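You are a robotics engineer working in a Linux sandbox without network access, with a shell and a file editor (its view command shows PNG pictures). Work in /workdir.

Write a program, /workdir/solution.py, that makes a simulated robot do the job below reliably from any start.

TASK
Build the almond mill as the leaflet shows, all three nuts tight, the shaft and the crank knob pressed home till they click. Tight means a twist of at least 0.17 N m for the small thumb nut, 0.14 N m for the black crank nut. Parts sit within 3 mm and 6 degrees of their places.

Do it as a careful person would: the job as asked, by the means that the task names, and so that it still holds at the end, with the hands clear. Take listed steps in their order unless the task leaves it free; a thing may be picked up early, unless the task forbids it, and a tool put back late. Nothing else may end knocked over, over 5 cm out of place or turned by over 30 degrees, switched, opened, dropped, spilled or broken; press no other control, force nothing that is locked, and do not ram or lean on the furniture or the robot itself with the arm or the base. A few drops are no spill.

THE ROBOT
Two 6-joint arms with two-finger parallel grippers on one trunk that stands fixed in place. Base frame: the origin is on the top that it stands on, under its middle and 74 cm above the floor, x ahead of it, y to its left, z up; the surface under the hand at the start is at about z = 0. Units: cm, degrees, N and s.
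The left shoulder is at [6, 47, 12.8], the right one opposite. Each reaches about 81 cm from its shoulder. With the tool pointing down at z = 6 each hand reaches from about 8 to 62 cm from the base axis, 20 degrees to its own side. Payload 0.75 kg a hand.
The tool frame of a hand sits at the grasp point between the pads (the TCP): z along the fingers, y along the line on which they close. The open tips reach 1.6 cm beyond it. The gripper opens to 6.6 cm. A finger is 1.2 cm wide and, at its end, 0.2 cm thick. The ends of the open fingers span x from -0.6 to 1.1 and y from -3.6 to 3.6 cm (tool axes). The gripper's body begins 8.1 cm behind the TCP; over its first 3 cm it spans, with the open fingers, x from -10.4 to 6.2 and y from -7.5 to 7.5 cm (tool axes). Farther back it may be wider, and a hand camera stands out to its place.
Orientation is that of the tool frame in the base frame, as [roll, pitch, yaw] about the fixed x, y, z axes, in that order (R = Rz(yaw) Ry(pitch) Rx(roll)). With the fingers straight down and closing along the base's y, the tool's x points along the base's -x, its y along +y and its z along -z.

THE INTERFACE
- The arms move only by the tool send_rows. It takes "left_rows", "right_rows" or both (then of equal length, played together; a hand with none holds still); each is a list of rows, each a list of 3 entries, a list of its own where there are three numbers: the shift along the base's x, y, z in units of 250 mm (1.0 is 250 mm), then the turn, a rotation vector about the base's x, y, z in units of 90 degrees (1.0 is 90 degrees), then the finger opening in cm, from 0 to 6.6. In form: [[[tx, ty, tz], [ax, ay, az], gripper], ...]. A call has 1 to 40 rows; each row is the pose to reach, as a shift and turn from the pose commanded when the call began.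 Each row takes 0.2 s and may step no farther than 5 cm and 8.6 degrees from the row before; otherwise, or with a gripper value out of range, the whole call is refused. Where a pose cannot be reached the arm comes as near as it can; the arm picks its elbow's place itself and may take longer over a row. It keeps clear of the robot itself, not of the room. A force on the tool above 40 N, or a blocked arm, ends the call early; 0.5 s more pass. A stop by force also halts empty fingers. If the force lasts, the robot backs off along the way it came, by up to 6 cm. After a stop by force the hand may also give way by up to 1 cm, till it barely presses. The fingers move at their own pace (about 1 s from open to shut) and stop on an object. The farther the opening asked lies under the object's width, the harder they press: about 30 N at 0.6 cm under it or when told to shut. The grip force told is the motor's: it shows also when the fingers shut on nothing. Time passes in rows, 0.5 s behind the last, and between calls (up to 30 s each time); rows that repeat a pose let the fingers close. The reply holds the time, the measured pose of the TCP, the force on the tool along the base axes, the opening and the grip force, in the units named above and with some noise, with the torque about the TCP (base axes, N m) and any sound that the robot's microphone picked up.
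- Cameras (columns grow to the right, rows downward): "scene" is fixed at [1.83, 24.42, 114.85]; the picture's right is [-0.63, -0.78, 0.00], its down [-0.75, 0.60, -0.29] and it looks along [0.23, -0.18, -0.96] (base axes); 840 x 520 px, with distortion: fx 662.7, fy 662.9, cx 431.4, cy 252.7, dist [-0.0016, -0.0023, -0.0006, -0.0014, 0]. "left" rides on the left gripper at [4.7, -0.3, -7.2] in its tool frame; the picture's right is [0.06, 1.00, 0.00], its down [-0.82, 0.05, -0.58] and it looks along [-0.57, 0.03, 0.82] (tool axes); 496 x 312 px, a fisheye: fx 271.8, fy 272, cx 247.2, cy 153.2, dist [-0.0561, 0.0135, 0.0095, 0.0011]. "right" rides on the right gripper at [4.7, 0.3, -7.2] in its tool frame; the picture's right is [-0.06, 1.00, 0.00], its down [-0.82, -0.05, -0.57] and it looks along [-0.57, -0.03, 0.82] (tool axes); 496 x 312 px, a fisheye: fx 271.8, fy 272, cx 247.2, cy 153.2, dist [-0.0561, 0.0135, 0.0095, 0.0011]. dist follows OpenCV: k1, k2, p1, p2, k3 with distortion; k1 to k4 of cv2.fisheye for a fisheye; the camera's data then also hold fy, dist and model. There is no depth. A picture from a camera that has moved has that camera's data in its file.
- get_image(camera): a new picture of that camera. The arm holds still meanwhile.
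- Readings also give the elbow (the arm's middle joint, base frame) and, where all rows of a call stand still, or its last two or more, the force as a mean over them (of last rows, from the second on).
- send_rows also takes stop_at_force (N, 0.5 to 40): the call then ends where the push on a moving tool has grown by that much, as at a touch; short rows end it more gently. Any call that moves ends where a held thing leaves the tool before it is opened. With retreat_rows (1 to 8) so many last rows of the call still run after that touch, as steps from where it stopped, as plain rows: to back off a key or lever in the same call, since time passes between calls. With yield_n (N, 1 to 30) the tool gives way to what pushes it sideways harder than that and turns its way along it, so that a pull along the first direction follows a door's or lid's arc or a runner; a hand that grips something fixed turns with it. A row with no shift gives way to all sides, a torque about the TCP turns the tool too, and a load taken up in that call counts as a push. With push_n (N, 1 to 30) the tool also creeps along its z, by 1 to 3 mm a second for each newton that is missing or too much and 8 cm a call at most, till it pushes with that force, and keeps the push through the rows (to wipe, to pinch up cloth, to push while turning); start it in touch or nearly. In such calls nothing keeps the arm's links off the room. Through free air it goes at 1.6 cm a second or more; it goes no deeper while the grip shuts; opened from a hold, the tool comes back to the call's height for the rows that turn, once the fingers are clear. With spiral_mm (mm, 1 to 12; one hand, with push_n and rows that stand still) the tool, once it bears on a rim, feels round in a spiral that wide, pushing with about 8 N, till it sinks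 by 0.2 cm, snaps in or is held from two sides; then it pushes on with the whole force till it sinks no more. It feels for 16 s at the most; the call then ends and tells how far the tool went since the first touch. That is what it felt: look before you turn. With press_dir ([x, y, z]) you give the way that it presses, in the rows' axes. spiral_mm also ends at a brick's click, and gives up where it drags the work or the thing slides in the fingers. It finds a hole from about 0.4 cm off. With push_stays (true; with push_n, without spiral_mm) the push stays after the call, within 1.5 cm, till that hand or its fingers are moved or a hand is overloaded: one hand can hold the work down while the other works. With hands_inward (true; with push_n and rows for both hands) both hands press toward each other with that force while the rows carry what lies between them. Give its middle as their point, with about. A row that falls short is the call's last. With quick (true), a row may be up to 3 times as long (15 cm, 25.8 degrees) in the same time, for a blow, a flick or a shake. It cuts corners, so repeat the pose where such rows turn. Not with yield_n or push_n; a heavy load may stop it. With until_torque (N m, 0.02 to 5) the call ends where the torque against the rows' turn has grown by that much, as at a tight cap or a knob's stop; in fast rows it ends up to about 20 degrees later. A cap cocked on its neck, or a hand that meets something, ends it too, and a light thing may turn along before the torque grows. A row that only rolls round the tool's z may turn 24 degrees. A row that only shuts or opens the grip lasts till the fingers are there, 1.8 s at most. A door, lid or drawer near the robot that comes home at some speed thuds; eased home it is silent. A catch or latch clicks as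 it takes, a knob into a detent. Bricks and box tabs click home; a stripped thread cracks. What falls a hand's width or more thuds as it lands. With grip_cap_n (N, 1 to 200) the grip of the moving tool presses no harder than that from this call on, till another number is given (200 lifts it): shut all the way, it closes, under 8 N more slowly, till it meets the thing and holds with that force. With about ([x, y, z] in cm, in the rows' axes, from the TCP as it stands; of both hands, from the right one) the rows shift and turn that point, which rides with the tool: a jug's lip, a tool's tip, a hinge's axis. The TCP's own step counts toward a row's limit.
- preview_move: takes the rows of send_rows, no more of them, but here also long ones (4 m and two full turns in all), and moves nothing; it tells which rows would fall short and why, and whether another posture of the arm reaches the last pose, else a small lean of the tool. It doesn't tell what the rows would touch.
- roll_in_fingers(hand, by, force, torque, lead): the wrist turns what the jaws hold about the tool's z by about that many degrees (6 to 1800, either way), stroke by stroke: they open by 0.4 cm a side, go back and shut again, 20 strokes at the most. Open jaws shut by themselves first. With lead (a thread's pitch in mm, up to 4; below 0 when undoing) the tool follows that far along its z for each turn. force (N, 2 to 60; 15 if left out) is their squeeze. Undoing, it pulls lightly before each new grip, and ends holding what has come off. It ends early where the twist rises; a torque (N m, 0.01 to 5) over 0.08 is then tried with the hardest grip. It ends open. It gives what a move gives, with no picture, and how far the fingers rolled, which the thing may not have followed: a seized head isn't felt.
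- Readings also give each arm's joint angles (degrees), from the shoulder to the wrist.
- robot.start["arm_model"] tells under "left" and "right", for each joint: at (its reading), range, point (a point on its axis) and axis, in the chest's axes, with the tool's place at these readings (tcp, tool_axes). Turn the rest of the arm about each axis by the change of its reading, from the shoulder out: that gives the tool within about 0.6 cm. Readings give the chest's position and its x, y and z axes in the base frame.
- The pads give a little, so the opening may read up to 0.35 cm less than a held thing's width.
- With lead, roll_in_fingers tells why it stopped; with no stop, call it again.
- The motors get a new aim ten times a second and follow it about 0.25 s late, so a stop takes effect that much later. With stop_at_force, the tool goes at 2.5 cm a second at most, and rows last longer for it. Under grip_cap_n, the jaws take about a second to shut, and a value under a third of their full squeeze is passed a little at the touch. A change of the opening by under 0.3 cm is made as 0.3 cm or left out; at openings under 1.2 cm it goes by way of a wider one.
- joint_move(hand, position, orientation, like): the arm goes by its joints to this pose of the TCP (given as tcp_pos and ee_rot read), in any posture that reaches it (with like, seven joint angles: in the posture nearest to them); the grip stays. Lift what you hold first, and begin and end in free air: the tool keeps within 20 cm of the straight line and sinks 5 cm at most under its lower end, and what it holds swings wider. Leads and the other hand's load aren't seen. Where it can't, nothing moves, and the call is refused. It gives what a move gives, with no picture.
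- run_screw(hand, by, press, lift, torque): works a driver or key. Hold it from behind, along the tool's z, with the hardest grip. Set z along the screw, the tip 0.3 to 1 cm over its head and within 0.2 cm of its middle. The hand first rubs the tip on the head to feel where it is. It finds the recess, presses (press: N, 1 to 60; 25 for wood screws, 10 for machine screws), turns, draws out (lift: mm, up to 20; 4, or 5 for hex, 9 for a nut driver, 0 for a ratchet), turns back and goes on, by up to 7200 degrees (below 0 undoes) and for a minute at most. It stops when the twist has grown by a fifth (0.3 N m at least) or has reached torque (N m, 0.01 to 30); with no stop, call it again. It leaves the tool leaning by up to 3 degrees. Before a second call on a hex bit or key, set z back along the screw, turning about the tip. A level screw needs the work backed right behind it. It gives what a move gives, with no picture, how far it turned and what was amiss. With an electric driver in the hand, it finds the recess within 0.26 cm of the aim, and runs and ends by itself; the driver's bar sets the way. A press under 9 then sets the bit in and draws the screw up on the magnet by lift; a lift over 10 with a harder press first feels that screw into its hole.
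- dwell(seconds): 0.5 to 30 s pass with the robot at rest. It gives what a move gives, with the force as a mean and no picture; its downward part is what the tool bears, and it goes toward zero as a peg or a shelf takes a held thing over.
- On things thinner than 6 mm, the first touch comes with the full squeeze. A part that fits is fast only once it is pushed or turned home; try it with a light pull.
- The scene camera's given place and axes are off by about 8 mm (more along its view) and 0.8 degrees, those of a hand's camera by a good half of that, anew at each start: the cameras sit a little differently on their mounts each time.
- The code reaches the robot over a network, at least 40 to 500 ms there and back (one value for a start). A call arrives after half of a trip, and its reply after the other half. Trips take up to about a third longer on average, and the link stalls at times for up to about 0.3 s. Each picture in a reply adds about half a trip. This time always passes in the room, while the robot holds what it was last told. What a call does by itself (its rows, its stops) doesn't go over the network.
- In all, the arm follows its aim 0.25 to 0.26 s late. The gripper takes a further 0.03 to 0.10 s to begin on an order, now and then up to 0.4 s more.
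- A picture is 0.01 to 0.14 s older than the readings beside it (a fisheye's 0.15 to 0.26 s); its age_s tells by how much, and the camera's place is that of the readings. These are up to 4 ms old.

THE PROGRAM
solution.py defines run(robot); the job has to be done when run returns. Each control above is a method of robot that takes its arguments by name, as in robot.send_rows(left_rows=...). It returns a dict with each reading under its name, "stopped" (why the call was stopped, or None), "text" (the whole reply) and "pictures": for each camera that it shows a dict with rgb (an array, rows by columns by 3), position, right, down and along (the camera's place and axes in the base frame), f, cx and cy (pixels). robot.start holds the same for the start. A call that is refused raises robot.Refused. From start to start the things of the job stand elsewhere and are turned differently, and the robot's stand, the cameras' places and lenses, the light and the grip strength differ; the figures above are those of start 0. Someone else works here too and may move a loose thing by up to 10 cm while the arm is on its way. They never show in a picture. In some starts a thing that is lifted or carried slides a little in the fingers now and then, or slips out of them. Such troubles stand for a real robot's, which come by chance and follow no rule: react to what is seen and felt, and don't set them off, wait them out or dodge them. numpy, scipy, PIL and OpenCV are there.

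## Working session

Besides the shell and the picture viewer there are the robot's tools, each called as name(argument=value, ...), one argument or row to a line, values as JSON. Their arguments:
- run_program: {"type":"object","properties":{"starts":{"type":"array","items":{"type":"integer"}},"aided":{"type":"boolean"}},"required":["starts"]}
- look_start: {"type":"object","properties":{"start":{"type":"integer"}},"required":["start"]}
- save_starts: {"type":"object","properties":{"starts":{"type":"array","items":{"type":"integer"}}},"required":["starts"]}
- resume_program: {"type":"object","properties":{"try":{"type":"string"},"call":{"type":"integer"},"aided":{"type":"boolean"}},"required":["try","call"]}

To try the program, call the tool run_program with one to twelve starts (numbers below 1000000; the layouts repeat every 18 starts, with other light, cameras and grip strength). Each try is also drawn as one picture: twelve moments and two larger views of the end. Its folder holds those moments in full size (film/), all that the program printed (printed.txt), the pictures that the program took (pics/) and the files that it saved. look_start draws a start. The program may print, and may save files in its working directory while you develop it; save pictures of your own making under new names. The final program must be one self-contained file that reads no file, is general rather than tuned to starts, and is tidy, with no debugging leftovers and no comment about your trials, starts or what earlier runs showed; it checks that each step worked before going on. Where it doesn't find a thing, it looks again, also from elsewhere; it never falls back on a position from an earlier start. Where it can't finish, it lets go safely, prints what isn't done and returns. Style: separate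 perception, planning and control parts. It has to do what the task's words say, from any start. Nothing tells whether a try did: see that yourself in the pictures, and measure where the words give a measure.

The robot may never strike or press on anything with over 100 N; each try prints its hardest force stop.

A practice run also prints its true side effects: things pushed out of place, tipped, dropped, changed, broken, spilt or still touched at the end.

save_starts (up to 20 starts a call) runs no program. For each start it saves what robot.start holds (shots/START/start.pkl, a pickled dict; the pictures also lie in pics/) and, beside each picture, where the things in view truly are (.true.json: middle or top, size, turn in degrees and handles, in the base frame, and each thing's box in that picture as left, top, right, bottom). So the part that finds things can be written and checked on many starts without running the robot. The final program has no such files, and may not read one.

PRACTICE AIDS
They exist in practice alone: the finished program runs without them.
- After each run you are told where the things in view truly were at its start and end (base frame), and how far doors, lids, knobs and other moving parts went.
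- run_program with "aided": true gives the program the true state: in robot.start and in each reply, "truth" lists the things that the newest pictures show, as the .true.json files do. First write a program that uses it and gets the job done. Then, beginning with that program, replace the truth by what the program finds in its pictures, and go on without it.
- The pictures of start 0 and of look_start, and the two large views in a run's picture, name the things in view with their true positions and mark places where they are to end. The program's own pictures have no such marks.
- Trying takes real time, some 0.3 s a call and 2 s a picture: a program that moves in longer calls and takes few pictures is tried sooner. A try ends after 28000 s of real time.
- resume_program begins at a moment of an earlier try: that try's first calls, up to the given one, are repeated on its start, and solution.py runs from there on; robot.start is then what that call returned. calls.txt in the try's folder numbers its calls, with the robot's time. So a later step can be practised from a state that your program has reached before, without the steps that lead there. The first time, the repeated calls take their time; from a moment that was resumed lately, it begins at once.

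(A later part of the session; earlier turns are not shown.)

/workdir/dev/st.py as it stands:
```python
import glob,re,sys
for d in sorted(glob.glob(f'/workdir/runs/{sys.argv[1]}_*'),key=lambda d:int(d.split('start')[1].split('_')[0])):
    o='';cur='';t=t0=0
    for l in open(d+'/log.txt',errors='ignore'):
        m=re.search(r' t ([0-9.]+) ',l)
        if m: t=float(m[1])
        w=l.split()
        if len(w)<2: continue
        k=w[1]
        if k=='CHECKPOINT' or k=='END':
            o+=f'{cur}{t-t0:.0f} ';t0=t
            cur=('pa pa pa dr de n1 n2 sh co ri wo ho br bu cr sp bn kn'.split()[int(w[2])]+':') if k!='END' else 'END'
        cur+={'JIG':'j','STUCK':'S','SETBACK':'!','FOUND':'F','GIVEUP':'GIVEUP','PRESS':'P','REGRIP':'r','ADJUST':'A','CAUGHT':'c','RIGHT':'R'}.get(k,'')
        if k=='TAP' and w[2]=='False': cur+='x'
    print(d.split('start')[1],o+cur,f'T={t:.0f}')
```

run_program(
  starts=[18,23,26,27,28,29,30,31,32,33,34,35],
  aided=true,
)

```text
start 18: the program ran to its end; ended at 2212 s after 1287 calls; force stops 0; side effects: none; picture: runs/030_start18/film.png
truly, at the start (base frame, cm): mill base middle [35.1, 9.7, 4.5], turned -81.0 degrees; side panel middle [40.6, 26.5, 2.9], turned -90.0 degrees; side panel middle [44.6, 26.5, 2.9], turned -90.0 degrees; side panel middle [48.6, 26.5, 2.9], turned -90.0 degrees; meal drawer middle [14.6, 11.1, 2.4], turned -176.0 degrees; green deck plate middle [44.7, 48.4, 1.1], turned -112.0 degrees; cone burr middle [42.8, -15.3, 1.1], turned -162.0 degrees; ring burr middle [15.8, -8.7, 1.1], turned -176.0 degrees; feed worm middle [24.7, -25.8, 1.1], turned -54.0 degrees; copper hopper middle [53.8, -20.3, 2.4], turned 97.0 degrees; black bridge middle [39.4, -25.7, 0.7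], turned 146.0 degrees; brass bush middle [49.2, 7.3, 0.8], turned 128.0 degrees; mill crank middle [13.9, -1.2, 1.1], turned 178.0 degrees; copper spacer middle [18.5, -27.5, 0.4], turned 46.0 degrees; small thumb nut middle [12.6, 36.4, 0.8], turned -168.0 degrees; small thumb nut middle [22.8, 31.7, 0.8], turned -32.0 degrees
truly, at the end (base frame, cm): mill base middle [35.1, 9.7, 4.5], turned -81.0 degrees; side panel middle [36.0, 4.4, 4.1], turned 9.0 degrees; meal drawer middle [33.6, 9.4, 4.0], turned -81.0 degrees; green deck plate middle [35.2, 9.6, 7.7], turned 99.0 degrees; ring burr middle [35.2, 9.6, 8.7], turned -155.0 degrees; feed worm middle [35.2, 9.6, 11.4], turned -16.0 degrees; copper hopper middle [35.2, 9.6, 11.2], turned -103.0 degrees; black bridge middle [35.2, 9.7, 13.8], turned -81.0 degrees; brass bush middle [35.2, 9.7, 14.5], turned 122.0 degrees; mill crank middle [35.7, 6.3, 16.1], turned -81.0 degrees; copper spacer middle [35.2, 9.6, 16.9], turned 85.0 degrees; small thumb nut middle [28.9, 14.3, 8.3], turned -178.0 degrees; small thumb nut middle [41.4, 5.1, 8.3], turned 1.0 degrees; black crank nut middle [35.2, 9.6, 18.8], turned -66.0 degrees; crank knob middle [31.4, 39.3, 1.8], turned 166.0 degrees; plain milk bottle middle [37.6, -35.5, 5.5], turned -90.0 degrees
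Stopped: the black crank nut cannot be found. Not done: black crank nut, crank knob.

start 23: the program ran to its end; ended at 2630 s after 1799 calls; force stops 0; side effects: none; picture: runs/030_start23/film.png
truly, at the start (base frame, cm): mill base middle [33.3, 9.9, 4.5], turned -95.0 degrees; side panel middle [40.6, 26.5, 2.9], turned -90.0 degrees; side panel middle [44.6, 26.5, 2.9], turned -90.0 degrees; side panel middle [48.6, 26.5, 2.9], turned -90.0 degrees; meal drawer middle [24.5, 25.9, 2.4], turned -92.0 degrees; green deck plate middle [47.7, 48.2, 1.1], turned 177.0 degrees; cone burr middle [46.2, 10.3, 1.1], turned -61.0 degrees; ring burr middle [22.6, -5.1, 1.1], turned 13.0 degrees; feed worm middle [13.8, 8.4, 1.1], turned -108.0 degrees; copper hopper middle [46.9, -18.4, 2.4], turned 1.0 degrees; black bridge middle [9.5, -9.3, 0.7], turned 163.0 degrees; brass bush middle [45.2, 1.5, 0.8], turned 155.0 degrees; mill crank middle [13.0, 1.5, 1.1], turned 30.0 degrees; copper spacer middle [20.8, -21.2, 0.4], turned -160.0 degrees; small thumb nut middle [9.2, 28.8, 0.8], turned -67.0 degrees; small thumb nut middle [19.4, 46.1, 0.8], turned -44.0 degrees
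truly, at the end (base frame, cm): mill base middle [33.3, 9.8, 4.5], turned -95.0 degrees; side panel middle [32.8, 4.5, 4.1], turned -5.0 degrees; side panel middle [33.8, 15.1, 4.1], turned -5.0 degrees; meal drawer middle [31.7, 10.0, 4.0], turned -95.0 degrees; green deck plate middle [33.4, 9.8, 7.7], turned 85.0 degrees; cone burr middle [33.3, 9.8, 9.3], turned -74.0 degrees; ring burr middle [33.3, 9.7, 8.7], turned 37.0 degrees; feed worm middle [33.4, 9.7, 11.4], turned -72.0 degrees; copper hopper middle [33.3, 9.7, 11.2], turned 86.0 degrees; black bridge middle [33.4, 9.8, 13.8], turned -95.0 degrees; brass bush middle [33.4, 9.8, 14.5], turned 164.0 degrees; mill crank middle [33.2, 6.4, 16.1], turned -93.0 degrees; copper spacer middle [33.4, 9.7, 16.9], turned -117.0 degrees; small thumb nut middle [28.3, 15.8, 8.3], turned -69.0 degrees; small thumb nut middle [38.3, 3.9, 8.3], turned -115.0 degrees; mill shaft middle [33.4, 9.8, 12.7], turned -80.0 degrees
Stopped: the black crank nut does not go in. Not done: black crank nut, crank knob.

start 26: the program ran to its end; ended at 3426 s after 2082 calls; force stops 0; side effects: none; picture: runs/030_start26/film.png
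truly, at the start (base frame, cm): mill base middle [32.0, 3.1, 4.5], turned -92.0 degrees; side panel middle [35.6, 21.5, 2.9], turned -90.0 degrees; side panel middle [39.6, 21.5, 2.9], turned -90.0 degrees; side panel middle [43.6, 21.5, 2.9], turned -90.0 degrees; meal drawer middle [15.9, 19.5, 2.4], turned -97.0 degrees; green deck plate middle [34.6, 41.8, 1.1], turned -172.0 degrees; cone burr middle [44.9, 6.7, 1.1], turned -140.0 degrees; ring burr middle [12.0, -10.1, 1.1], turned 151.0 degrees; feed worm middle [25.1, -7.9, 1.1], turned -100.0 degrees; copper hopper middle [34.2, -17.2, 2.4], turned -67.0 degrees; black bridge middle [21.5, -28.6, 0.7], turned -165.0 degrees; brass bush middle [18.5, -17.3, 0.8], turned -139.0 degrees; mill crank middle [10.3, -20.6, 1.1], turned 88.0 degrees; copper spacer middle [48.1, -26.2, 0.4], turned 167.0 degrees; small thumb nut middle [19.3, 27.7, 0.8], turned -68.0 degrees; small thumb nut middle [3.6, 34.2, 0.8], turned -8.0 degrees
truly, at the end (base frame, cm): mill base middle [31.0, 5.3, 4.5], turned -93.0 degrees; side panel middle [30.7, 0.0, 4.1], turned -3.0 degrees; meal drawer middle [29.4, 5.4, 4.0], turned -93.0 degrees; green deck plate middle [31.0, 5.3, 7.7], turned 87.0 degrees; cone burr middle [31.0, 5.3, 9.3], turned -159.0 degrees; ring burr middle [31.0, 5.3, 8.7], turned 162.0 degrees; feed worm middle [30.9, 5.3, 11.4], turned -72.0 degrees; copper hopper middle [31.0, 5.2, 11.2], turned 36.0 degrees; black bridge middle [31.0, 5.3, 13.8], turned -93.0 degrees; brass bush middle [31.0, 5.3, 14.5], turned -118.0 degrees; mill crank middle [30.6, 2.0, 16.1], turned -96.0 degrees; copper spacer middle [30.9, 5.3, 16.9], turned -119.0 degrees; small thumb nut middle [25.8, 11.1, 8.3], turned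 -89.0 degrees; small thumb nut middle [36.1, -0.4, 8.3], turned 12.0 degrees; mill shaft middle [31.0, 5.3, 12.7], turned -93.0 degrees; black crank nut middle [10.1, 4.2, 0.8], turned -120.0 degrees
Stopped: the black crank nut does not go in. Not done: black crank nut, crank knob.

start 27: the program ran to its end; ended at 2197 s after 1507 calls; force stops 0; side effects: none; picture: runs/030_start27/film.png
truly, at the start (base frame, cm): mill base middle [31.4, 6.5, 4.5], turned -87.0 degrees; side panel middle [35.6, 21.5, 2.9], turned -90.0 degrees; side panel middle [39.6, 21.5, 2.9], turned -90.0 degrees; side panel middle [43.6, 21.5, 2.9], turned -90.0 degrees; meal drawer middle [21.7, 24.2, 2.4], turned -79.0 degrees; green deck plate middle [36.7, 39.3, 1.1], turned -103.0 degrees; cone burr middle [53.9, -20.9, 1.1], turned -39.0 degrees; ring burr middle [18.2, -4.4, 1.1], turned 26.0 degrees; feed worm middle [2.0, -18.1, 1.1], turned -125.0 degrees; copper hopper middle [38.4, -22.1, 2.4], turned -77.0 degrees; black bridge middle [27.7, -21.4, 0.7], turned -99.0 degrees; brass bush middle [19.2, -31.5, 0.8], turned -67.0 degrees; mill crank middle [11.4, -13.4, 1.1], turned -30.0 degrees; copper spacer middle [24.9, -9.4, 0.4], turned -72.0 degrees; small thumb nut middle [1.0, 30.9, 0.8], turned -101.0 degrees; small thumb nut middle [24.2, 38.7, 0.8], turned 69.0 degrees
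truly, at the end (base frame, cm): mill base middle [31.4, 6.5, 4.5], turned -87.0 degrees; side panel middle [31.7, 1.2, 4.1], turned 3.0 degrees; meal drawer middle [29.9, 6.4, 4.0], turned -87.0 degrees; green deck plate middle [31.4, 6.4, 7.7], turned 93.0 degrees; cone burr middle [31.4, 6.3, 9.3], turned 39.0 degrees; ring burr middle [31.4, 6.4, 8.7], turned 46.0 degrees; feed worm middle [31.3, 6.1, 11.4], turned -137.0 degrees; copper hopper middle [31.4, 6.3, 11.2], turned 13.0 degrees; black bridge middle [31.3, 6.1, 13.8], turned -90.0 degrees; brass bush middle [31.2, 5.9, 14.5], turned -23.0 degrees; mill crank middle [30.2, 2.6, 15.9], turned -106.0 degrees; copper spacer middle [31.2, 5.7, 17.0], turned -79.0 degrees; small thumb nut middle [25.6, 11.7, 8.3], turned -70.0 degrees; small thumb nut middle [37.2, 1.3, 8.3], turned 80.0 degrees; mill shaft middle [31.3, 6.0, 12.9], turned -165.0 degrees; black crank nut middle [31.1, 5.6, 18.2], turned -9.0 degrees
Stopped: the crank knob does not click home. Not done: crank knob.

start 28: the program ran to its end; ended at 2753 s after 1815 calls; force stops 0; side effects: none; picture: runs/030_start28/film.png
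truly, at the start (base frame, cm): mill base middle [32.9, 10.9, 4.5], turned -83.0 degrees; side panel middle [40.6, 26.5, 2.9], turned -90.0 degrees; side panel middle [44.6, 26.5, 2.9], turned -90.0 degrees; side panel middle [48.6, 26.5, 2.9], turned -90.0 degrees; meal drawer middle [25.0, -4.1, 2.4], turned 88.0 degrees; green deck plate middle [41.0, 48.2, 1.1], turned 83.0 degrees; cone burr middle [13.0, 2.0, 1.1], turned -76.0 degrees; ring burr middle [46.9, 15.3, 1.1], turned 110.0 degrees; feed worm middle [47.1, -15.3, 1.1], turned -4.0 degrees; copper hopper middle [37.8, -19.9, 2.4], turned -115.0 degrees; black bridge middle [23.2, -22.9, 0.7], turned -136.0 degrees; brass bush middle [18.9, 15.3, 0.8], turned -161.0 degrees; mill crank middle [12.9, 8.0, 1.1], turned -12.0 degrees; copper spacer middle [7.4, -11.8, 0.4], turned -171.0 degrees; small thumb nut middle [25.3, 23.9, 0.8], turned -36.0 degrees; small thumb nut middle [22.3, 46.4, 0.8], turned -159.0 degrees
truly, at the end (base frame, cm): mill base middle [32.9, 10.9, 4.5], turned -83.0 degrees; side panel middle [33.6, 5.6, 4.1], turned 7.0 degrees; side panel middle [32.2, 16.1, 4.1], turned 7.0 degrees; meal drawer middle [31.3, 10.7, 4.0], turned -83.0 degrees; green deck plate middle [32.9, 10.8, 7.7], turned -83.0 degrees; cone burr middle [32.9, 10.7, 9.3], turned -54.0 degrees; ring burr middle [32.8, 10.8, 8.7], turned 102.0 degrees; feed worm middle [32.8, 10.8, 11.4], turned 43.0 degrees; copper hopper middle [32.8, 10.7, 11.2], turned -27.0 degrees; black bridge middle [32.9, 10.8, 13.8], turned -83.0 degrees; brass bush middle [32.9, 10.8, 14.5], turned -141.0 degrees; mill crank middle [33.3, 7.5, 16.1], turned -83.0 degrees; copper spacer middle [32.9, 10.7, 16.9], turned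 -148.0 degrees; small thumb nut middle [39.0, 6.1, 8.3], turned -68.0 degrees; small thumb nut middle [26.7, 15.7, 8.3], turned 127.0 degrees; mill shaft middle [32.9, 10.8, 12.7], turned -125.0 degrees
Stopped: the black crank nut does not go in. Not done: black crank nut, crank knob.

start 29: the program ran to its end; ended at 2046 s after 1483 calls; force stops 0; side effects: none; picture: runs/030_start29/film.png
truly, at the start (base frame, cm): mill base middle [34.6, 10.0, 4.5], turned -90.0 degrees; side panel middle [40.6, 26.5, 2.9], turned -90.0 degrees; side panel middle [44.6, 26.5, 2.9], turned -90.0 degrees; side panel middle [48.6, 26.5, 2.9], turned -90.0 degrees; meal drawer middle [16.9, 16.1, 2.4], turned 70.0 degrees; green deck plate middle [56.3, 45.1, 1.1], turned -152.0 degrees; cone burr middle [15.1, -20.0, 1.1], turned 152.0 degrees; ring burr middle [57.1, -21.9, 1.1], turned -33.0 degrees; feed worm middle [25.9, -4.4, 1.1], turned -142.0 degrees; copper hopper middle [41.3, -19.7, 2.4], turned -97.0 degrees; black bridge middle [34.6, -7.4, 0.7], turned -97.0 degrees; brass bush middle [20.9, -2.6, 0.8], turned 3.0 degrees; mill crank middle [21.5, -11.1, 1.1], turned -33.0 degrees; copper spacer middle [25.0, -19.1, 0.4], turned 149.0 degrees; small thumb nut middle [39.9, 39.3, 0.8], turned -169.0 degrees; small thumb nut middle [34.3, 31.2, 0.8], turned 33.0 degrees
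truly, at the end (base frame, cm): mill base middle [34.3, 9.5, 4.5], turned -89.0 degrees; side panel middle [34.4, 4.2, 4.1], turned 1.0 degrees; side panel middle [34.2, 14.8, 4.1], turned 1.0 degrees; meal drawer middle [32.8, 9.5, 4.0], turned -89.0 degrees; green deck plate middle [34.3, 9.5, 7.7], turned 90.0 degrees; cone burr middle [34.3, 9.5, 9.3], turned 175.0 degrees; ring burr middle [34.3, 9.5, 8.7], turned 27.0 degrees; feed worm middle [34.3, 9.5, 11.4], turned -128.0 degrees; copper hopper middle [34.3, 9.4, 11.2], turned 23.0 degrees; black bridge middle [34.3, 9.4, 13.8], turned -90.0 degrees; brass bush middle [34.3, 9.5, 14.5], turned 29.0 degrees; mill crank middle [33.4, 6.2, 16.2], turned -106.0 degrees; copper spacer middle [34.3, 9.4, 16.8], turned 162.0 degrees; small thumb nut middle [28.7, 15.0, 8.3], turned 138.0 degrees; small thumb nut middle [39.8, 4.1, 8.3], turned -4.0 degrees; mill shaft middle [34.3, 9.5, 12.7], turned 116.0 degrees
Stopped: the left arm was stopped: stopped in row 3 (left hand): the held thing left the tool; the commanded pose is now the measured one. Not done: black crank nut, crank knob.

start 30: the program ran to its end; ended at 3455 s after 2784 calls; force stops 0; side effects: none; picture: runs/030_start30/film.png
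truly, at the start (base frame, cm): mill base middle [41.5, 10.8, 4.5], turned 178.0 degrees; side panel middle [40.6, 26.5, 2.9], turned -90.0 degrees; side panel middle [44.6, 26.5, 2.9], turned -90.0 degrees; side panel middle [48.6, 26.5, 2.9], turned -90.0 degrees; meal drawer middle [24.5, 41.1, 2.4], turned -173.0 degrees; green deck plate middle [41.6, 44.8, 1.1], turned 49.0 degrees; cone burr middle [34.3, -14.5, 1.1], turned -148.0 degrees; ring burr middle [20.4, 8.4, 1.1], turned -179.0 degrees; feed worm middle [14.2, -1.6, 1.1], turned 18.0 degrees; copper hopper middle [44.9, -23.7, 2.4], turned -129.0 degrees; black bridge middle [11.9, -12.6, 0.7], turned 122.0 degrees; brass bush middle [28.2, -4.3, 0.8], turned -162.0 degrees; mill crank middle [27.0, -25.3, 1.1], turned -22.0 degrees; copper spacer middle [34.6, -9.1, 0.4], turned 158.0 degrees; small thumb nut middle [28.5, 27.4, 0.8], turned 61.0 degrees; small thumb nut middle [25.3, 15.6, 0.8], turned 123.0 degrees
truly, at the end (base frame, cm): mill base middle [39.5, 12.4, 4.5], turned 178.0 degrees; side panel middle [39.4, 7.1, 4.1], turned -2.0 degrees; side panel middle [34.2, 12.5, 4.1], turned -92.0 degrees; meal drawer middle [39.5, 14.0, 4.0], turned 177.0 degrees; green deck plate middle [39.4, 12.5, 7.7], turned -2.0 degrees; cone burr middle [39.4, 12.5, 9.3], turned -92.0 degrees; ring burr middle [39.4, 12.4, 8.7], turned -152.0 degrees; feed worm middle [39.5, 12.5, 11.4], turned 45.0 degrees; copper hopper middle [39.5, 12.3, 11.2], turned 30.0 degrees; black bridge middle [39.4, 12.4, 13.8], turned 175.0 degrees; brass bush middle [39.4, 12.5, 14.5], turned 160.0 degrees; mill crank middle [42.7, 11.8, 16.2], turned -11.0 degrees; small thumb nut middle [45.2, 17.7, 8.3],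 turned 56.0 degrees; small thumb nut middle [33.8, 7.1, 8.3], turned 99.0 degrees; mill shaft middle [39.5, 12.5, 12.7], turned -93.0 degrees; black crank nut middle [39.5, 12.5, 18.0], turned 44.0 degrees
Stopped: the black crank nut does not get tight. Not done: black crank nut, crank knob.

start 31: the program ran to its end; ended at 3002 s after 1892 calls; force stops 0; side effects: none; picture: runs/030_start31/film.png
truly, at the start (base frame, cm): mill base middle [37.8, 9.0, 4.5], turned -3.0 degrees; side panel middle [40.6, 26.5, 2.9], turned -90.0 degrees; side panel middle [44.6, 26.5, 2.9], turned -90.0 degrees; side panel middle [48.6, 26.5, 2.9], turned -90.0 degrees; meal drawer middle [9.2, 19.2, 2.4], turned 48.0 degrees; green deck plate middle [39.5, 47.7, 1.1], turned -7.0 degrees; cone burr middle [41.2, -17.3, 1.1], turned 21.0 degrees; ring burr middle [21.6, 16.6, 1.1], turned 78.0 degrees; feed worm middle [23.5, -2.9, 1.1], turned 119.0 degrees; copper hopper middle [34.4, -5.8, 2.4], turned -87.0 degrees; black bridge middle [50.3, -24.3, 0.7], turned -143.0 degrees; brass bush middle [26.3, 5.7, 0.8], turned -170.0 degrees; mill crank middle [11.3, -13.8, 1.1], turned 16.0 degrees; copper spacer middle [18.2, 7.9, 0.4], turned -102.0 degrees; small thumb nut middle [62.1, 35.1, 0.8], turned -102.0 degrees; small thumb nut middle [26.9, 30.4, 0.8], turned 125.0 degrees
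truly, at the end (base frame, cm): mill base middle [36.7, 11.1, 4.5], turned -4.0 degrees; side panel middle [31.4, 11.4, 4.1], turned -94.0 degrees; meal drawer middle [36.6, 9.5, 4.0], turned -5.0 degrees; green deck plate middle [36.8, 11.0, 7.7], turned -4.0 degrees; ring burr middle [36.9, 10.9, 8.7], turned 86.0 degrees; feed worm middle [37.1, 10.8, 11.4], turned 146.0 degrees; copper hopper middle [37.0, 10.9, 11.2], turned -114.0 degrees; black bridge middle [37.2, 10.8, 13.8], turned -5.0 degrees; brass bush middle [37.3, 10.7, 14.5], turned -121.0 degrees; mill crank middle [40.2, 8.9, 15.9], turned -31.0 degrees; copper spacer middle [37.4, 10.6, 17.0], turned -104.0 degrees; small thumb nut middle [30.9, 6.0, 8.3], turned -124.0 degrees; small thumb nut middle [42.6, 16.1, 8.3], turned 118.0 degrees; mill shaft middle [37.2, 10.8, 12.9], turned -152.0 degrees; black crank nut middle [37.5, 10.5, 18.2], turned -168.0 degrees; crank knob middle [43.5, 6.9, 17.0], turned -83.0 degrees
Stopped: the crank knob does not click home. Not done: crank knob.

start 32: the program ran to its end; ended at 786 s after 553 calls; force stops 0; side effects: none; picture: runs/030_start32/film.png
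truly, at the start (base frame, cm): mill base middle [42.4, 10.4, 4.5], turned -98.0 degrees; side panel middle [40.6, 26.5, 2.9], turned -90.0 degrees; side panel middle [44.6, 26.5, 2.9], turned -90.0 degrees; side panel middle [48.6, 26.5, 2.9], turned -90.0 degrees; meal drawer middle [27.8, 25.7, 2.4], turned -96.0 degrees; green deck plate middle [41.6, 40.5, 1.1], turned -90.0 degrees; cone burr middle [13.3, -4.2, 1.1], turned -171.0 degrees; ring burr middle [11.3, 1.5, 1.1], turned -92.0 degrees; feed worm middle [20.5, 1.3, 1.1], turned -48.0 degrees; copper hopper middle [42.7, -13.6, 2.4], turned -159.0 degrees; black bridge middle [12.9, 14.9, 0.7], turned -88.0 degrees; brass bush middle [19.0, -5.0, 0.8], turned -124.0 degrees; mill crank middle [13.9, -20.0, 1.1], turned -39.0 degrees; copper spacer middle [24.7, -7.9, 0.4], turned 122.0 degrees; small thumb nut middle [17.5, 26.1, 0.8], turned 11.0 degrees; small thumb nut middle [37.2, 52.2, 0.8], turned 151.0 degrees
truly, at the end (base frame, cm): mill base middle [41.0, 10.7, 4.5], turned -95.0 degrees; meal drawer middle [39.5, 10.9, 4.0], turned -95.0 degrees; green deck plate middle [41.1, 10.6, 7.7], turned -95.0 degrees; cone burr middle [13.3, -4.2, 1.1], turned -171.0 degrees; ring burr middle [11.3, 1.5, 1.1], turned -92.0 degrees; feed worm middle [20.5, 1.3, 1.1], turned -48.0 degrees; copper hopper middle [42.7, -13.6, 2.4], turned -159.0 degrees; black bridge middle [12.9, 14.9, 0.7], turned -88.0 degrees; brass bush middle [19.0, -5.0, 0.8], turned -124.0 degrees; mill crank middle [13.9, -20.0, 1.1], turned -39.0 degrees; copper spacer middle [24.7, -7.9, 0.4], turned 122.0 degrees; small thumb nut middle [46.0, 4.7, 8.3], turned -84.0 degrees; mill shaft middle [47.6, -3.5, 6.1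], turned -90.0 degrees; black crank nut middle [26.1, 6.7, 0.8], turned 81.0 degrees; crank knob middle [19.1, 14.4, 1.8], turned 167.0 degrees; plain milk bottle middle [37.6, -35.5, 5.5], turned -90.0 degrees
Stopped: a pose lies beyond the left arm's reach. Not done: small thumb nut, small thumb nut, mill shaft, cone burr, ring burr, feed worm, copper hopper, black bridge, brass bush, mill crank, copper spacer, black crank nut, crank knob.

start 33: the program ran to its end; ended at 3264 s after 2002 calls; force stops 0; side effects: none; picture: runs/030_start33/film.png
truly, at the start (base frame, cm): mill base middle [34.6, 10.0, 4.5], turned -90.0 degrees; side panel middle [40.6, 26.5, 2.9], turned -90.0 degrees; side panel middle [44.6, 26.5, 2.9], turned -90.0 degrees; side panel middle [48.6, 26.5, 2.9], turned -90.0 degrees; meal drawer middle [24.8, 28.5, 2.4], turned -156.0 degrees; green deck plate middle [35.8, 50.5, 1.1], turned 127.0 degrees; cone burr middle [47.0, -18.3, 1.1], turned -88.0 degrees; ring burr middle [39.0, -2.6, 1.1], turned 7.0 degrees; feed worm middle [23.0, 13.9, 1.1], turned 55.0 degrees; copper hopper middle [15.3, -2.7, 2.4], turned 78.0 degrees; black bridge middle [38.6, -15.2, 0.7], turned 77.0 degrees; brass bush middle [49.3, 11.2, 0.8], turned -175.0 degrees; mill crank middle [24.6, -9.1, 1.1], turned -89.0 degrees; copper spacer middle [47.5, 3.6, 0.4], turned -107.0 degrees; small thumb nut middle [22.0, 8.3, 0.8], turned -72.0 degrees; small thumb nut middle [15.3, 9.9, 0.8], turned 106.0 degrees
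truly, at the end (base frame, cm): mill base middle [34.6, 9.9, 4.5], turned -90.0 degrees; side panel middle [34.5, 4.7, 4.1], turned 0.0 degrees; meal drawer middle [33.0, 10.0, 4.0], turned -91.0 degrees; green deck plate middle [34.6, 9.9, 7.7], turned 90.0 degrees; cone burr middle [34.6, 9.8, 9.3], turned -9.0 degrees; ring burr middle [34.6, 9.8, 8.7], turned 53.0 degrees; feed worm middle [34.5, 9.6, 11.4], turned 68.0 degrees; copper hopper middle [34.6, 9.7, 11.2], turned 176.0 degrees; black bridge middle [34.4, 9.5, 13.8], turned 89.0 degrees; brass bush middle [34.4, 9.5, 14.5], turned -177.0 degrees; mill crank middle [32.9, 6.3, 15.9], turned -115.0 degrees; copper spacer middle [34.2, 9.3, 17.0], turned -150.0 degrees; small thumb nut middle [29.1, 15.5, 8.3], turned -79.0 degrees; small thumb nut middle [40.0, 4.4, 8.3], turned 117.0 degrees; mill shaft middle [34.4, 9.5, 12.9], turned 160.0 degrees; black crank nut middle [34.2, 9.2, 18.2], turned -3.0 degrees
Stopped: the crank knob does not click home. Not done: crank knob.

start 34: the program ran to its end; ended at 2043 s after 1317 calls; force stops 0; side effects: none; picture: runs/030_start34/film.png
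truly, at the start (base frame, cm): mill base middle [34.6, 10.0, 4.5], turned -90.0 degrees; side panel middle [40.6, 26.5, 2.9], turned -90.0 degrees; side panel middle [44.6, 26.5, 2.9], turned -90.0 degrees; side panel middle [48.6, 26.5, 2.9], turned -90.0 degrees; meal drawer middle [12.7, 26.4, 2.4], turned 77.0 degrees; green deck plate middle [43.1, 47.7, 1.1], turned 161.0 degrees; cone burr middle [58.2, -14.1, 1.1], turned -152.0 degrees; ring burr middle [19.2, -1.8, 1.1], turned -68.0 degrees; feed worm middle [48.2, 5.5, 1.1], turned 87.0 degrees; copper hopper middle [41.2, -12.7, 2.4], turned -176.0 degrees; black bridge middle [21.7, 12.9, 0.7], turned 106.0 degrees; brass bush middle [33.3, -10.1, 0.8], turned -10.0 degrees; mill crank middle [37.5, -2.0, 1.1], turned -16.0 degrees; copper spacer middle [25.8, -26.2, 0.4], turned 163.0 degrees; small thumb nut middle [28.2, 23.9, 0.8], turned 5.0 degrees; small thumb nut middle [14.3, 37.1, 0.8], turned 52.0 degrees
truly, at the end (base frame, cm): mill base middle [34.6, 10.0, 4.5], turned -90.0 degrees; side panel middle [40.0, 9.9, 4.1], turned -90.0 degrees; side panel middle [34.7, 4.6, 4.1], turned 0.0 degrees; side panel middle [34.6, 15.3, 4.1], turned 0.0 degrees; meal drawer middle [33.1, 10.0, 4.0], turned -90.0 degrees; green deck plate middle [34.6, 9.9, 7.7], turned 90.0 degrees; cone burr middle [34.7, 9.9, 9.3], turned -55.0 degrees; ring burr middle [34.6, 9.9, 8.7], turned -37.0 degrees; feed worm middle [34.7, 9.9, 11.4], turned 72.0 degrees; copper hopper middle [34.6, 9.8, 11.2], turned -56.0 degrees; black bridge middle [34.7, 9.8, 13.8], turned 90.0 degrees; brass bush middle [34.7, 9.9, 14.5], turned 36.0 degrees; mill crank middle [34.7, 6.5, 16.1], turned -89.0 degrees; copper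 spacer middle [34.6, 9.9, 16.9], turned -160.0 degrees; small thumb nut middle [40.1, 4.5, 8.3], turned -17.0 degrees; small thumb nut middle [29.1, 15.5, 8.3], turned 96.0 degrees
Stopped: the black crank nut cannot be found. Not done: black crank nut, crank knob.

start 35: the program ran to its end; ended at 2822 s after 1744 calls; force stops 0; side effects: none; picture: runs/030_start35/film.png
truly, at the start (base frame, cm): mill base middle [35.5, 19.3, 4.5], turned -2.0 degrees; side panel middle [40.6, 36.5, 2.9], turned -90.0 degrees; side panel middle [44.6, 36.5, 2.9], turned -90.0 degrees; side panel middle [48.6, 36.5, 2.9], turned -90.0 degrees; meal drawer middle [35.9, 56.0, 2.4], turned -103.0 degrees; green deck plate middle [56.8, 53.9, 1.1], turned -73.0 degrees; cone burr middle [37.7, -9.2, 1.1], turned -81.0 degrees; ring burr middle [29.5, -6.1, 1.1], turned 37.0 degrees; feed worm middle [8.3, 32.8, 1.1], turned -6.0 degrees; copper hopper middle [48.7, -9.7, 2.4], turned -114.0 degrees; black bridge middle [37.8, 3.3, 0.7], turned 1.0 degrees; brass bush middle [15.6, 10.8, 0.8], turned -145.0 degrees; mill crank middle [19.1, -8.9, 1.1], turned -51.0 degrees; copper spacer middle [24.5, 3.4, 0.4], turned -56.0 degrees; small thumb nut middle [24.8, 52.7, 0.8], turned -19.0 degrees; small thumb nut middle [30.2, 40.9, 0.8], turned 44.0 degrees
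truly, at the end (base frame, cm): mill base middle [35.5, 19.3, 4.5], turned -2.0 degrees; side panel middle [30.2, 19.6, 4.1], turned -92.0 degrees; meal drawer middle [35.4, 17.7, 4.0], turned -2.0 degrees; green deck plate middle [35.6, 19.3, 7.7], turned -2.0 degrees; cone burr middle [35.6, 19.2, 9.3], turned -24.0 degrees; ring burr middle [35.5, 19.3, 8.7], turned 80.0 degrees; feed worm middle [35.5, 19.3, 11.4], turned -9.0 degrees; copper hopper middle [35.5, 19.2, 11.2], turned 47.0 degrees; black bridge middle [35.6, 19.3, 13.8], turned -2.0 degrees; brass bush middle [35.5, 19.3, 14.5], turned -115.0 degrees; mill crank middle [38.9, 19.2, 16.1], turned -1.0 degrees; copper spacer middle [35.6, 19.3, 16.9], turned -38.0 degrees; small thumb nut middle [29.8, 14.0, 8.3], turned -28.0 degrees; small thumb nut middle [41.2, 24.6, 8.3], turned -5.0 degrees; mill shaft middle [35.6, 19.3, 12.7], turned -92.0 degrees; black crank nut middle [23.3, 12.3, 0.8], turned 135.0 degrees
Stopped: the black crank nut does not go in. Not done: black crank nut, crank knob.
```

```bash
cd /workdir/dev; ls; wc -l src/* 2>/dev/null; python3 st.py 030 | head -60
```

```text
all.py
an10.py
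an9.py
an9b.py
ba005.pkl
cal0.pkl
cal0.py
cal2.py
caltest.py
calx.py
cam.py
crop.py
dims.py
dims2.py
e1.py
e2.py
e3.py
e4.py
ed.py
fing.py
fing2.py
harness.py
hs.py
lg.sh
lib0.py
load.py
mk.sh
mont.py
names.py
plantest.py
rec.py
s1.txt
s2.txt
self.pkl
servo2.py
servofit.py
sfm1.py
sfm2.py
sfm3.py
src
src_024
src_026
st.py
survey_opt.py
sv.py
t.py
tracks005.pkl
vm.py
x0.py
x1.py
x10.py
x2.py
x3.py
x4.py
x5.py
x6.py
x7.py
x8.py
x9.py
   121 src/00_geometry.py
   162 src/10_solids.py
    94 src/15_arm.py
   148 src/17_parts.py
    48 src/18_leaflet.py
   298 src/20_view.py
   135 src/22_calibrate.py
   194 src/24_table.py
   229 src/30_plan.py
   221 src/40_control.py
   256 src/45_skills.py
   470 src/50_job.py
  2376 total
18 127 pa:60 pa:62 pa:j68 dr:73 de:61 n1:x214 n2:!!256 sh:56 co:112 ri:jjjjSjjjjSjjjjS!jjjjS319 wo:110 ho:104 br:110 bu:62 cr:61 sp:97 bn:xxxxxxxx!GIVEUP T=2212
23 121 pa:57 pa:54 pa:57 dr:107 de:56 n1:!242 n2:255 sh:53 co:67 ri:x57 wo:62 ho:96 br:114 bu:94 cr:60 sp:xxj104 bn:xxxxxxxxxxxxxxxxxxxxxxx!xxxxxxxxxxxxxxxxxxxxxxx!xxxxxxxxxxxxxxxxxxxxxxx!xxxxxxxxxxxxxxxxxxxxxxx!xxxxxxxxxxxxxxxxxxxxxxx!GIVEUP T=2630
26 163 pa:62 pa:65 pa:62 dr:61 de:63 n1:!xxxx281 n2:xxxx227 sh:55 co:!F118 ri:jjjjSjjjjSjjjjS!jjjjSjjjjSjjjjS!529 wo:113 ho:100 br:122 bu:105 cr:137 sp:j114 bn:xxxxxxxxxxxxxxxxxxxxxxx!xxxxxxxxxxxxxxxxxxxxxxx!xxxxxxxxxxxxxxxxxxxxxxx!xxxxxxxxxxxxxxxxxxxxxxx!xxxxxxxxxxxxxxxxxxxxxxx!GIVEUP T=3426
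27 120 pa:55 pa:x62 pa:56 dr:62 de:57 n1:x200 n2:248 sh:x57 co:x120 ri:50 wo:x104 ho:!F140 br:105 bu:95 cr:96 sp:!F125 bn:210 kn:P!P!P!P!P!GIVEUP T=2197
28 123 pa:70 pa:56 pa:59 dr:60 de:59 n1:x272 n2:241 sh:56 co:74 ri:56 wo:110 ho:!F150 br:141 bu:61 cr:60 sp:90 bn:xxxxxxxxxxxxxxxxxxxxxxx!xxxxxxxxxxxxxxxxxxxxxxx!xxxxxxxxxxxxxxxxxxxxxxx!xxxxxxxxxxxxxxxxxxxxxxx!xxxxxxxxxxxxxxxxxxxxxxx!GIVEUP T=2753
29 118 pa:52 pa:53 pa:54 dr:56 de:58 n1:229 n2:!Fx240 sh:53 co:100 ri:97 wo:57 ho:93 br:96 bu:60 cr:94 sp:90 bn:!!!!!!GIVEUP T=2046
30 151 pa:x68 pa:52 pa:x70 dr:95 de:55 n1:194 n2:x210 sh:x60 co:103 ri:51 wo:63 ho:!F142 br:!F154 bu:58 cr:97 sp:!F134 bn:!F!!!!!GIVEUP T=3455
31 165 pa:61 pa:x60 pa:59 dr:73 de:60 n1:241 n2:263 sh:x58 co:109 ri:jjjjSjjjjSjjjjS!264 wo:66 ho:!F151 br:158 bu:!F110 cr:104 sp:58 bn:xxxxxxxxxxxxxxxxxxxxxxx!xxxxxxxxxxxxxxxxxxxxxxx!634 kn:!xxP!P!P!P!P!GIVEUP T=3002
32 150 pa:j65 pa:x61 pa:x57 dr:x62 de:51 n1:!!!!!GIVEUP T=786
33 128 pa:61 pa:j74 pa:63 dr:69 de:64 n1:218 n2:x244 sh:56 co:120 ri:109 wo:74 ho:!F116 br:S146 bu:x70 cr:108 sp:!F!F!F!F267 bn:xxxxxxxxxxxxxxxxxxxxxxx!xxxxxxxxxxxxxxxxxxxxxxx!xxxxxxxxxxxxxxxxxxxxxxx!xxxxxxxxxxxxxxx1034 kn:P!P!P!P!P!GIVEUP T=3264
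34 119 pa:54 pa:x56 pa:56 dr:61 de:59 n1:x198 n2:!!!F276 sh:xx64 co:106 ri:j60 wo:F124 ho:r98 br:58 bu:93 cr:!!Fxx171 sp:91 bn:xxxxxxxxxxxxxxx!GIVEUP T=2043
35 125 pa:64 pa:56 pa:61 dr:!F147 de:60 n1:217 n2:x222 sh:55 co:118 ri:103 wo:F138 ho:r114 br:71 bu:62 cr:103 sp:56 bn:xxxxxxxxxxxxxxxxxxxxxxx!xxxxxxxxxxxxxxxxxxxxxxx!xxxxxxxxxxxxxxxxxxxxxxx!xxxxxxxxxxxxxxxxxxxxxxx!xxxxxxxxxxxxxxxxxxxxxxx!GIVEUP T=2822
```

```bash
cd /workdir/dev; cat src/45_skills.py
```

```text
def station(x, y, z, yaw=0, tilt=0, lean=0):
    return shift(x, y, z) @ turn_z(yaw) @ turn_y(tilt) @ turn_x(lean) @ DOWN


REST = {"left": station(34, 42, 26), "right": station(30, -36, 26, 20)}


@dataclass
class Hold:
    """A thing in an arm's fingers, with its pose in the tool's axes."""

    arm: Arm
    thing: Thing
    grip: Grip
    pose: np.ndarray

    @property
    def gone(self):
        return self.arm.opening < 0.4 * self.grip.width


class Hands:
    """Both arms, of which only one at a time is away from its rest."""

    def __init__(self, link, things):
        self.arms = {hand: Arm(link, hand) for hand in HANDS}
        self.planner = Planner({hand: arm.kinematics for hand, arm in self.arms.items()}, things)
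        self.away = set(HANDS)

    def rest(self, hand):
        if hand in self.away:
            arm = self.arms[hand]
            arm.follow(self.planner.route(hand, arm.tool, REST[hand], arm.opening))
            self.away.remove(hand)

    def travel(self, hand, end, hold=None):
        """Takes a hand to a pose through free air: empty and open, or with what it holds."""
        for other in set(HANDS) - {hand}:
            self.rest(other)
        self.away.add(hand)
        arm, end = self.arms[hand], self.planner.within_reach(hand, end)
        if hold is None:
            arm.ordered_opening = WIDEST
            arm.follow(self.planner.route(hand, arm.tool, end, WIDEST), rest=2)
            if not arm.anchored:
                arm.anchor()
        else:
            load = apply(hold.pose, hold.thing.kind.shape.hull)
            arm.follow(self.planner.route(hand, arm.tool, end, arm.opening, load, [hold.thing]),
                       pace=3.0, rest=2)
        return arm


class Plunge:
    """Takes a held thing up and down a goal's axis in fine steps, and feels what stops it.

    Only the wrist steers sideways, as the other joints have too much friction for that. Round
    the gate, the height at which a touch is expected, the arm sinks in its softest way.
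    """

    def __init__(self, arm, held, goal, gate=0.0):
        self.arm, self.held, self.goal, self.gate = arm, held, goal, gate
        self.aside, self.wanted, self.posture = np.zeros(3), self.height, arm.angles
        self.error, self.free_bearing, self.glides = np.zeros(4), 0.0, 0.7
        at_gate = self._straight(gate)
        give = arm.give(at_gate) * (0, 1, 1, 0, 0, 0)
        wrists = [arm.kinematics.wrist(arm.kinematics.forward(at_gate + lead)) for lead in (0, give)]
        self.bend = give / (wrists[0] - wrists[1])[2] + at_gate - self._straight(gate - 1)

    def _offset(self, tool):
        local = inverse(self.goal) @ tool @ self.held
        return np.array([local[0, 3], local[1, 3], yaw_of(local), local[2, 3]])

    @property
    def offset(self):
        """Where the thing is in the goal's axes: x, y, turn and height."""
        return self._offset(self.arm.tool)

    @property
    def height(self):
        return self.offset[3]

    @property
    def bearing(self):
        return self.arm.bearing - self.free_bearing

    def _straight(self, height):
        return self.arm.angles_for(self.goal @ shift(z=height) @ inverse(self.held))

    def _posture(self, height):
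        forward, angles = self.arm.kinematics.forward, self._straight(height - self.error[3])
        angles[1:3] += self.bend[1:3] * np.clip(self.gate - height, -1, 0.6)
        angles[0] = self.arm.angles[0]
        miss, *nudged = (self._offset(forward(angles + nudge))[:3]
                         for nudge in np.vstack([np.zeros(6), 0.01 * np.eye(6)[3:]]))
        angles[3:] -= np.linalg.solve((np.array(nudged) - miss).T / 0.01,
                                      miss + self.error[:3] - self.aside)
        return angles

    def go(self, height, wobble=()):
        """Moves to a height; the wrist then goes through the wobble's angles."""
        arm, aims = self.arm, []
        lead, count = arm.lead, 1 + int(np.ceil(abs(height - self.wanted) / 1.2))
        for level in np.linspace(self.wanted, height, count + 1)[1:]:
            posture = self._posture(level)
            lead = lead_after(lead, posture - self.posture) * (0, 1, 1, 0, 0, 0)
            self.wanted, self.posture = level, posture
            aims.append(posture + lead)
        aims += [aims[-1] + (0, 0, 0, *angles) for angles in wobble]
        # The robot leaves out very small steps; a swing of the waist's aim within its play
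        # makes it take them.
        swing = np.eye(6)[0] * min(0.22, 8 / norm(arm.kinematics.wrist(arm.tool)[:2]))
        arm.play([*(aims + swing), aims[-1] - swing], touching=True)
        arm.lead = lead
        log('  go %.2f' % height, 'lag %.2f' % (self.height - height), 'bear %.1f' % self.bearing, 'miss', self.offset[:3] - self.aside, 'err', self.error)  #D

    def glide(self, height):
        """Sinks to a height through free air, and learns how the arm strays in that."""
        before = self.height
        self.go(height)
        if self.height < before - 0.15 and self.bearing < 2:
            self.glides += 1
            self.error += (self.offset - (*self.aside, height)) / self.glides
            self.free_bearing += np.clip(self.bearing, -1.5, 1) / (self.glides + 1)

    def approach(self, height):
        if norm(self.offset[:2]) > 0.3 or abs(self.offset[2]) > 3:
            start = np.clip(self.height - 0.5, height + 1.5, height + 2)
            self.arm.move(self.goal @ shift(z=start) @ inverse(self.held))
            self.wanted, self.posture = self.height, self.arm.angles
        for above in (0.9, 0.45, 0):
            self.glide(height + above)

    def grasp(self, width):
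        """Shuts the fingers at the goal; a little higher if they touch the table or a wider part."""
        self.go(0)
        if self.bearing > 2:
            self.go(self.height + 0.15)
        self.arm.set_opening(0, grip_cap_n=200)
        if 0.03 < (excess := self.arm.opening - width) < 0.5:
            log('REGRIP', excess)  #D
            self.arm.set_opening(width + 1.2)
            self.go(self.wanted + excess + 0.1)
            self.arm.set_opening(0)

    def sink(self, floor, firmness, stride=0.9):
        """Sinks till the thing bears with firmness N; tells whether it got to the floor instead."""
        for _ in range(40):
            if self.height <= floor:
                return True
            if self.bearing > firmness or self.height - self.wanted > 1.2:
                return False
            strained = self.height - self.wanted > 0.2 and self.bearing > 0.5
            step = 0.2 if strained else np.clip(self.wanted - max(floor, 0), 0.3, stride)
            self.go(self.wanted - step)
        return False

    def back_off(self, aside):
        """Lifts the thing off what it bears on, and holds it over another spot."""
        level = self.height
        self.go(level + 0.8)
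        self.aside = np.array(aside)
        self.glide(level + 0.35)

    def settle(self, seated, leeway):
        """Takes a part that has entered down to its seat; tells whether it got that low."""
        self.aside = np.clip(self.offset[:3] / 2, -leeway / 3, leeway / 3)
        self.sink(-0.7, 2.5)
        for size in (1, 1, 1.5, 2):
            if self.height > seated:
                self.jiggle(size)
                self.sink(-0.7, 2 + size)
                log('JIG', self.offset)  #D
        for _ in range(4):
            if self.height > seated or norm(self.offset[:2]) < 0.6 * leeway or leeway > 0.3:
                break
            self.back_off(self.aside - self.offset[:3] / 2)
            self.sink(-0.7, 1.5)
        return self.height < seated

    def jiggle(self, size, push=0.35):
        """Lets the wrist wobble while the arm bears down, to free a part that binds."""
        rows = np.arange(1, 25)[:, None]
        wobble = size * np.array([0.8, 0.5, 1.5]) * np.sin(2 * np.pi * rows / (12, 4.8, 8))
        self.go(self.height - push, wobble)


def press(arm, most=28):
    """Pushes down ever harder, up to most N; tells whether something was heard to click."""
    angles, height, heard = arm.angles, arm.tool[2, 3], len(arm.link.replies)
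    for force in np.arange(7, most + 1, 3):
        arm.play([arm.strain(angles, force)] * 3, touching=True)
        log('  press', force, arm.tool[:3, 3], 'bear %.1f' % arm.bearing)  #D
        if arm.link.clicked_since(heard) or arm.tool[2, 3] < height - 0.7:
            break
    arm.play([arm.angles] * 2, touching=True)
    return arm.link.clicked_since(heard)


class Spanner:
    """Runs a nut down its thread with the fingers, stroke by stroke, and tightens it."""

    LIGHT_GRIP = 18
    FRICTION = 0.1

    def __init__(self, arm, tool, width, twists):
        self.arm, self.width, (self.low, self.high) = arm, width, twists
        self.posture = arm.angles_for(tool)

    def _at(self, twist_angle):
        return np.r_[self.posture[:5], twist_angle]

    def _let_go(self):
        self.arm.play([self._at(self.arm.angles[5])], touching=True)
        self.arm.set_opening(self.width + 1.1)

    def _stroke(self, step, push):
        """One turn of the wrist with a light grip; tells whether it met resistance."""
        arm = self.arm
        arm.roll(self.low)
        arm.set_opening(0, grip_cap_n=self.LIGHT_GRIP)
        if push:
            arm.play([arm.strain(self._at(self.low), 3)], touching=True)
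        while arm.aim[5] < self.high - 25:
            arm.roll(min(arm.aim[5] + step, self.high - 20))
            log('  screw aim %.0f Tz %.2f' % (arm.aim[5], arm.torque), (arm.tool - arm.kinematics.forward(self.posture))[:3, 3], arm.opening)  #D
            if arm.torque > self.FRICTION + 0.065 and self._steady_torque() > 0.05:
                return True
        return False

    def _steady_torque(self):
        self.arm.stay(4, touching=True)
        return self.arm.torque - self.FRICTION

    def _tighten(self, torque):
        arm = self.arm
        self._let_go()
        arm.set_opening(0, grip_cap_n=200)
        for _ in range(8):
            arm.roll(arm.aim[5] + 3)
            log('  tighten aim %.1f lag %.2f Tz %.2f' % (arm.aim[5], arm.aim[5] - arm.angles[5], arm.torque), (arm.tool - arm.kinematics.forward(self.posture))[:3, 3], arm.opening)  #D
            if arm.torque - self.FRICTION > torque + 0.09:
                return True
        return False

    def screw(self, torque):
        """Tells whether the nut became tight."""
        for stroke in range(16):
            self._let_go()
            if self._stroke(55 if stroke < 3 else 18, stroke % 8 < 2) and self._tighten(torque):
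                self._let_go()
                return True
        return False
```

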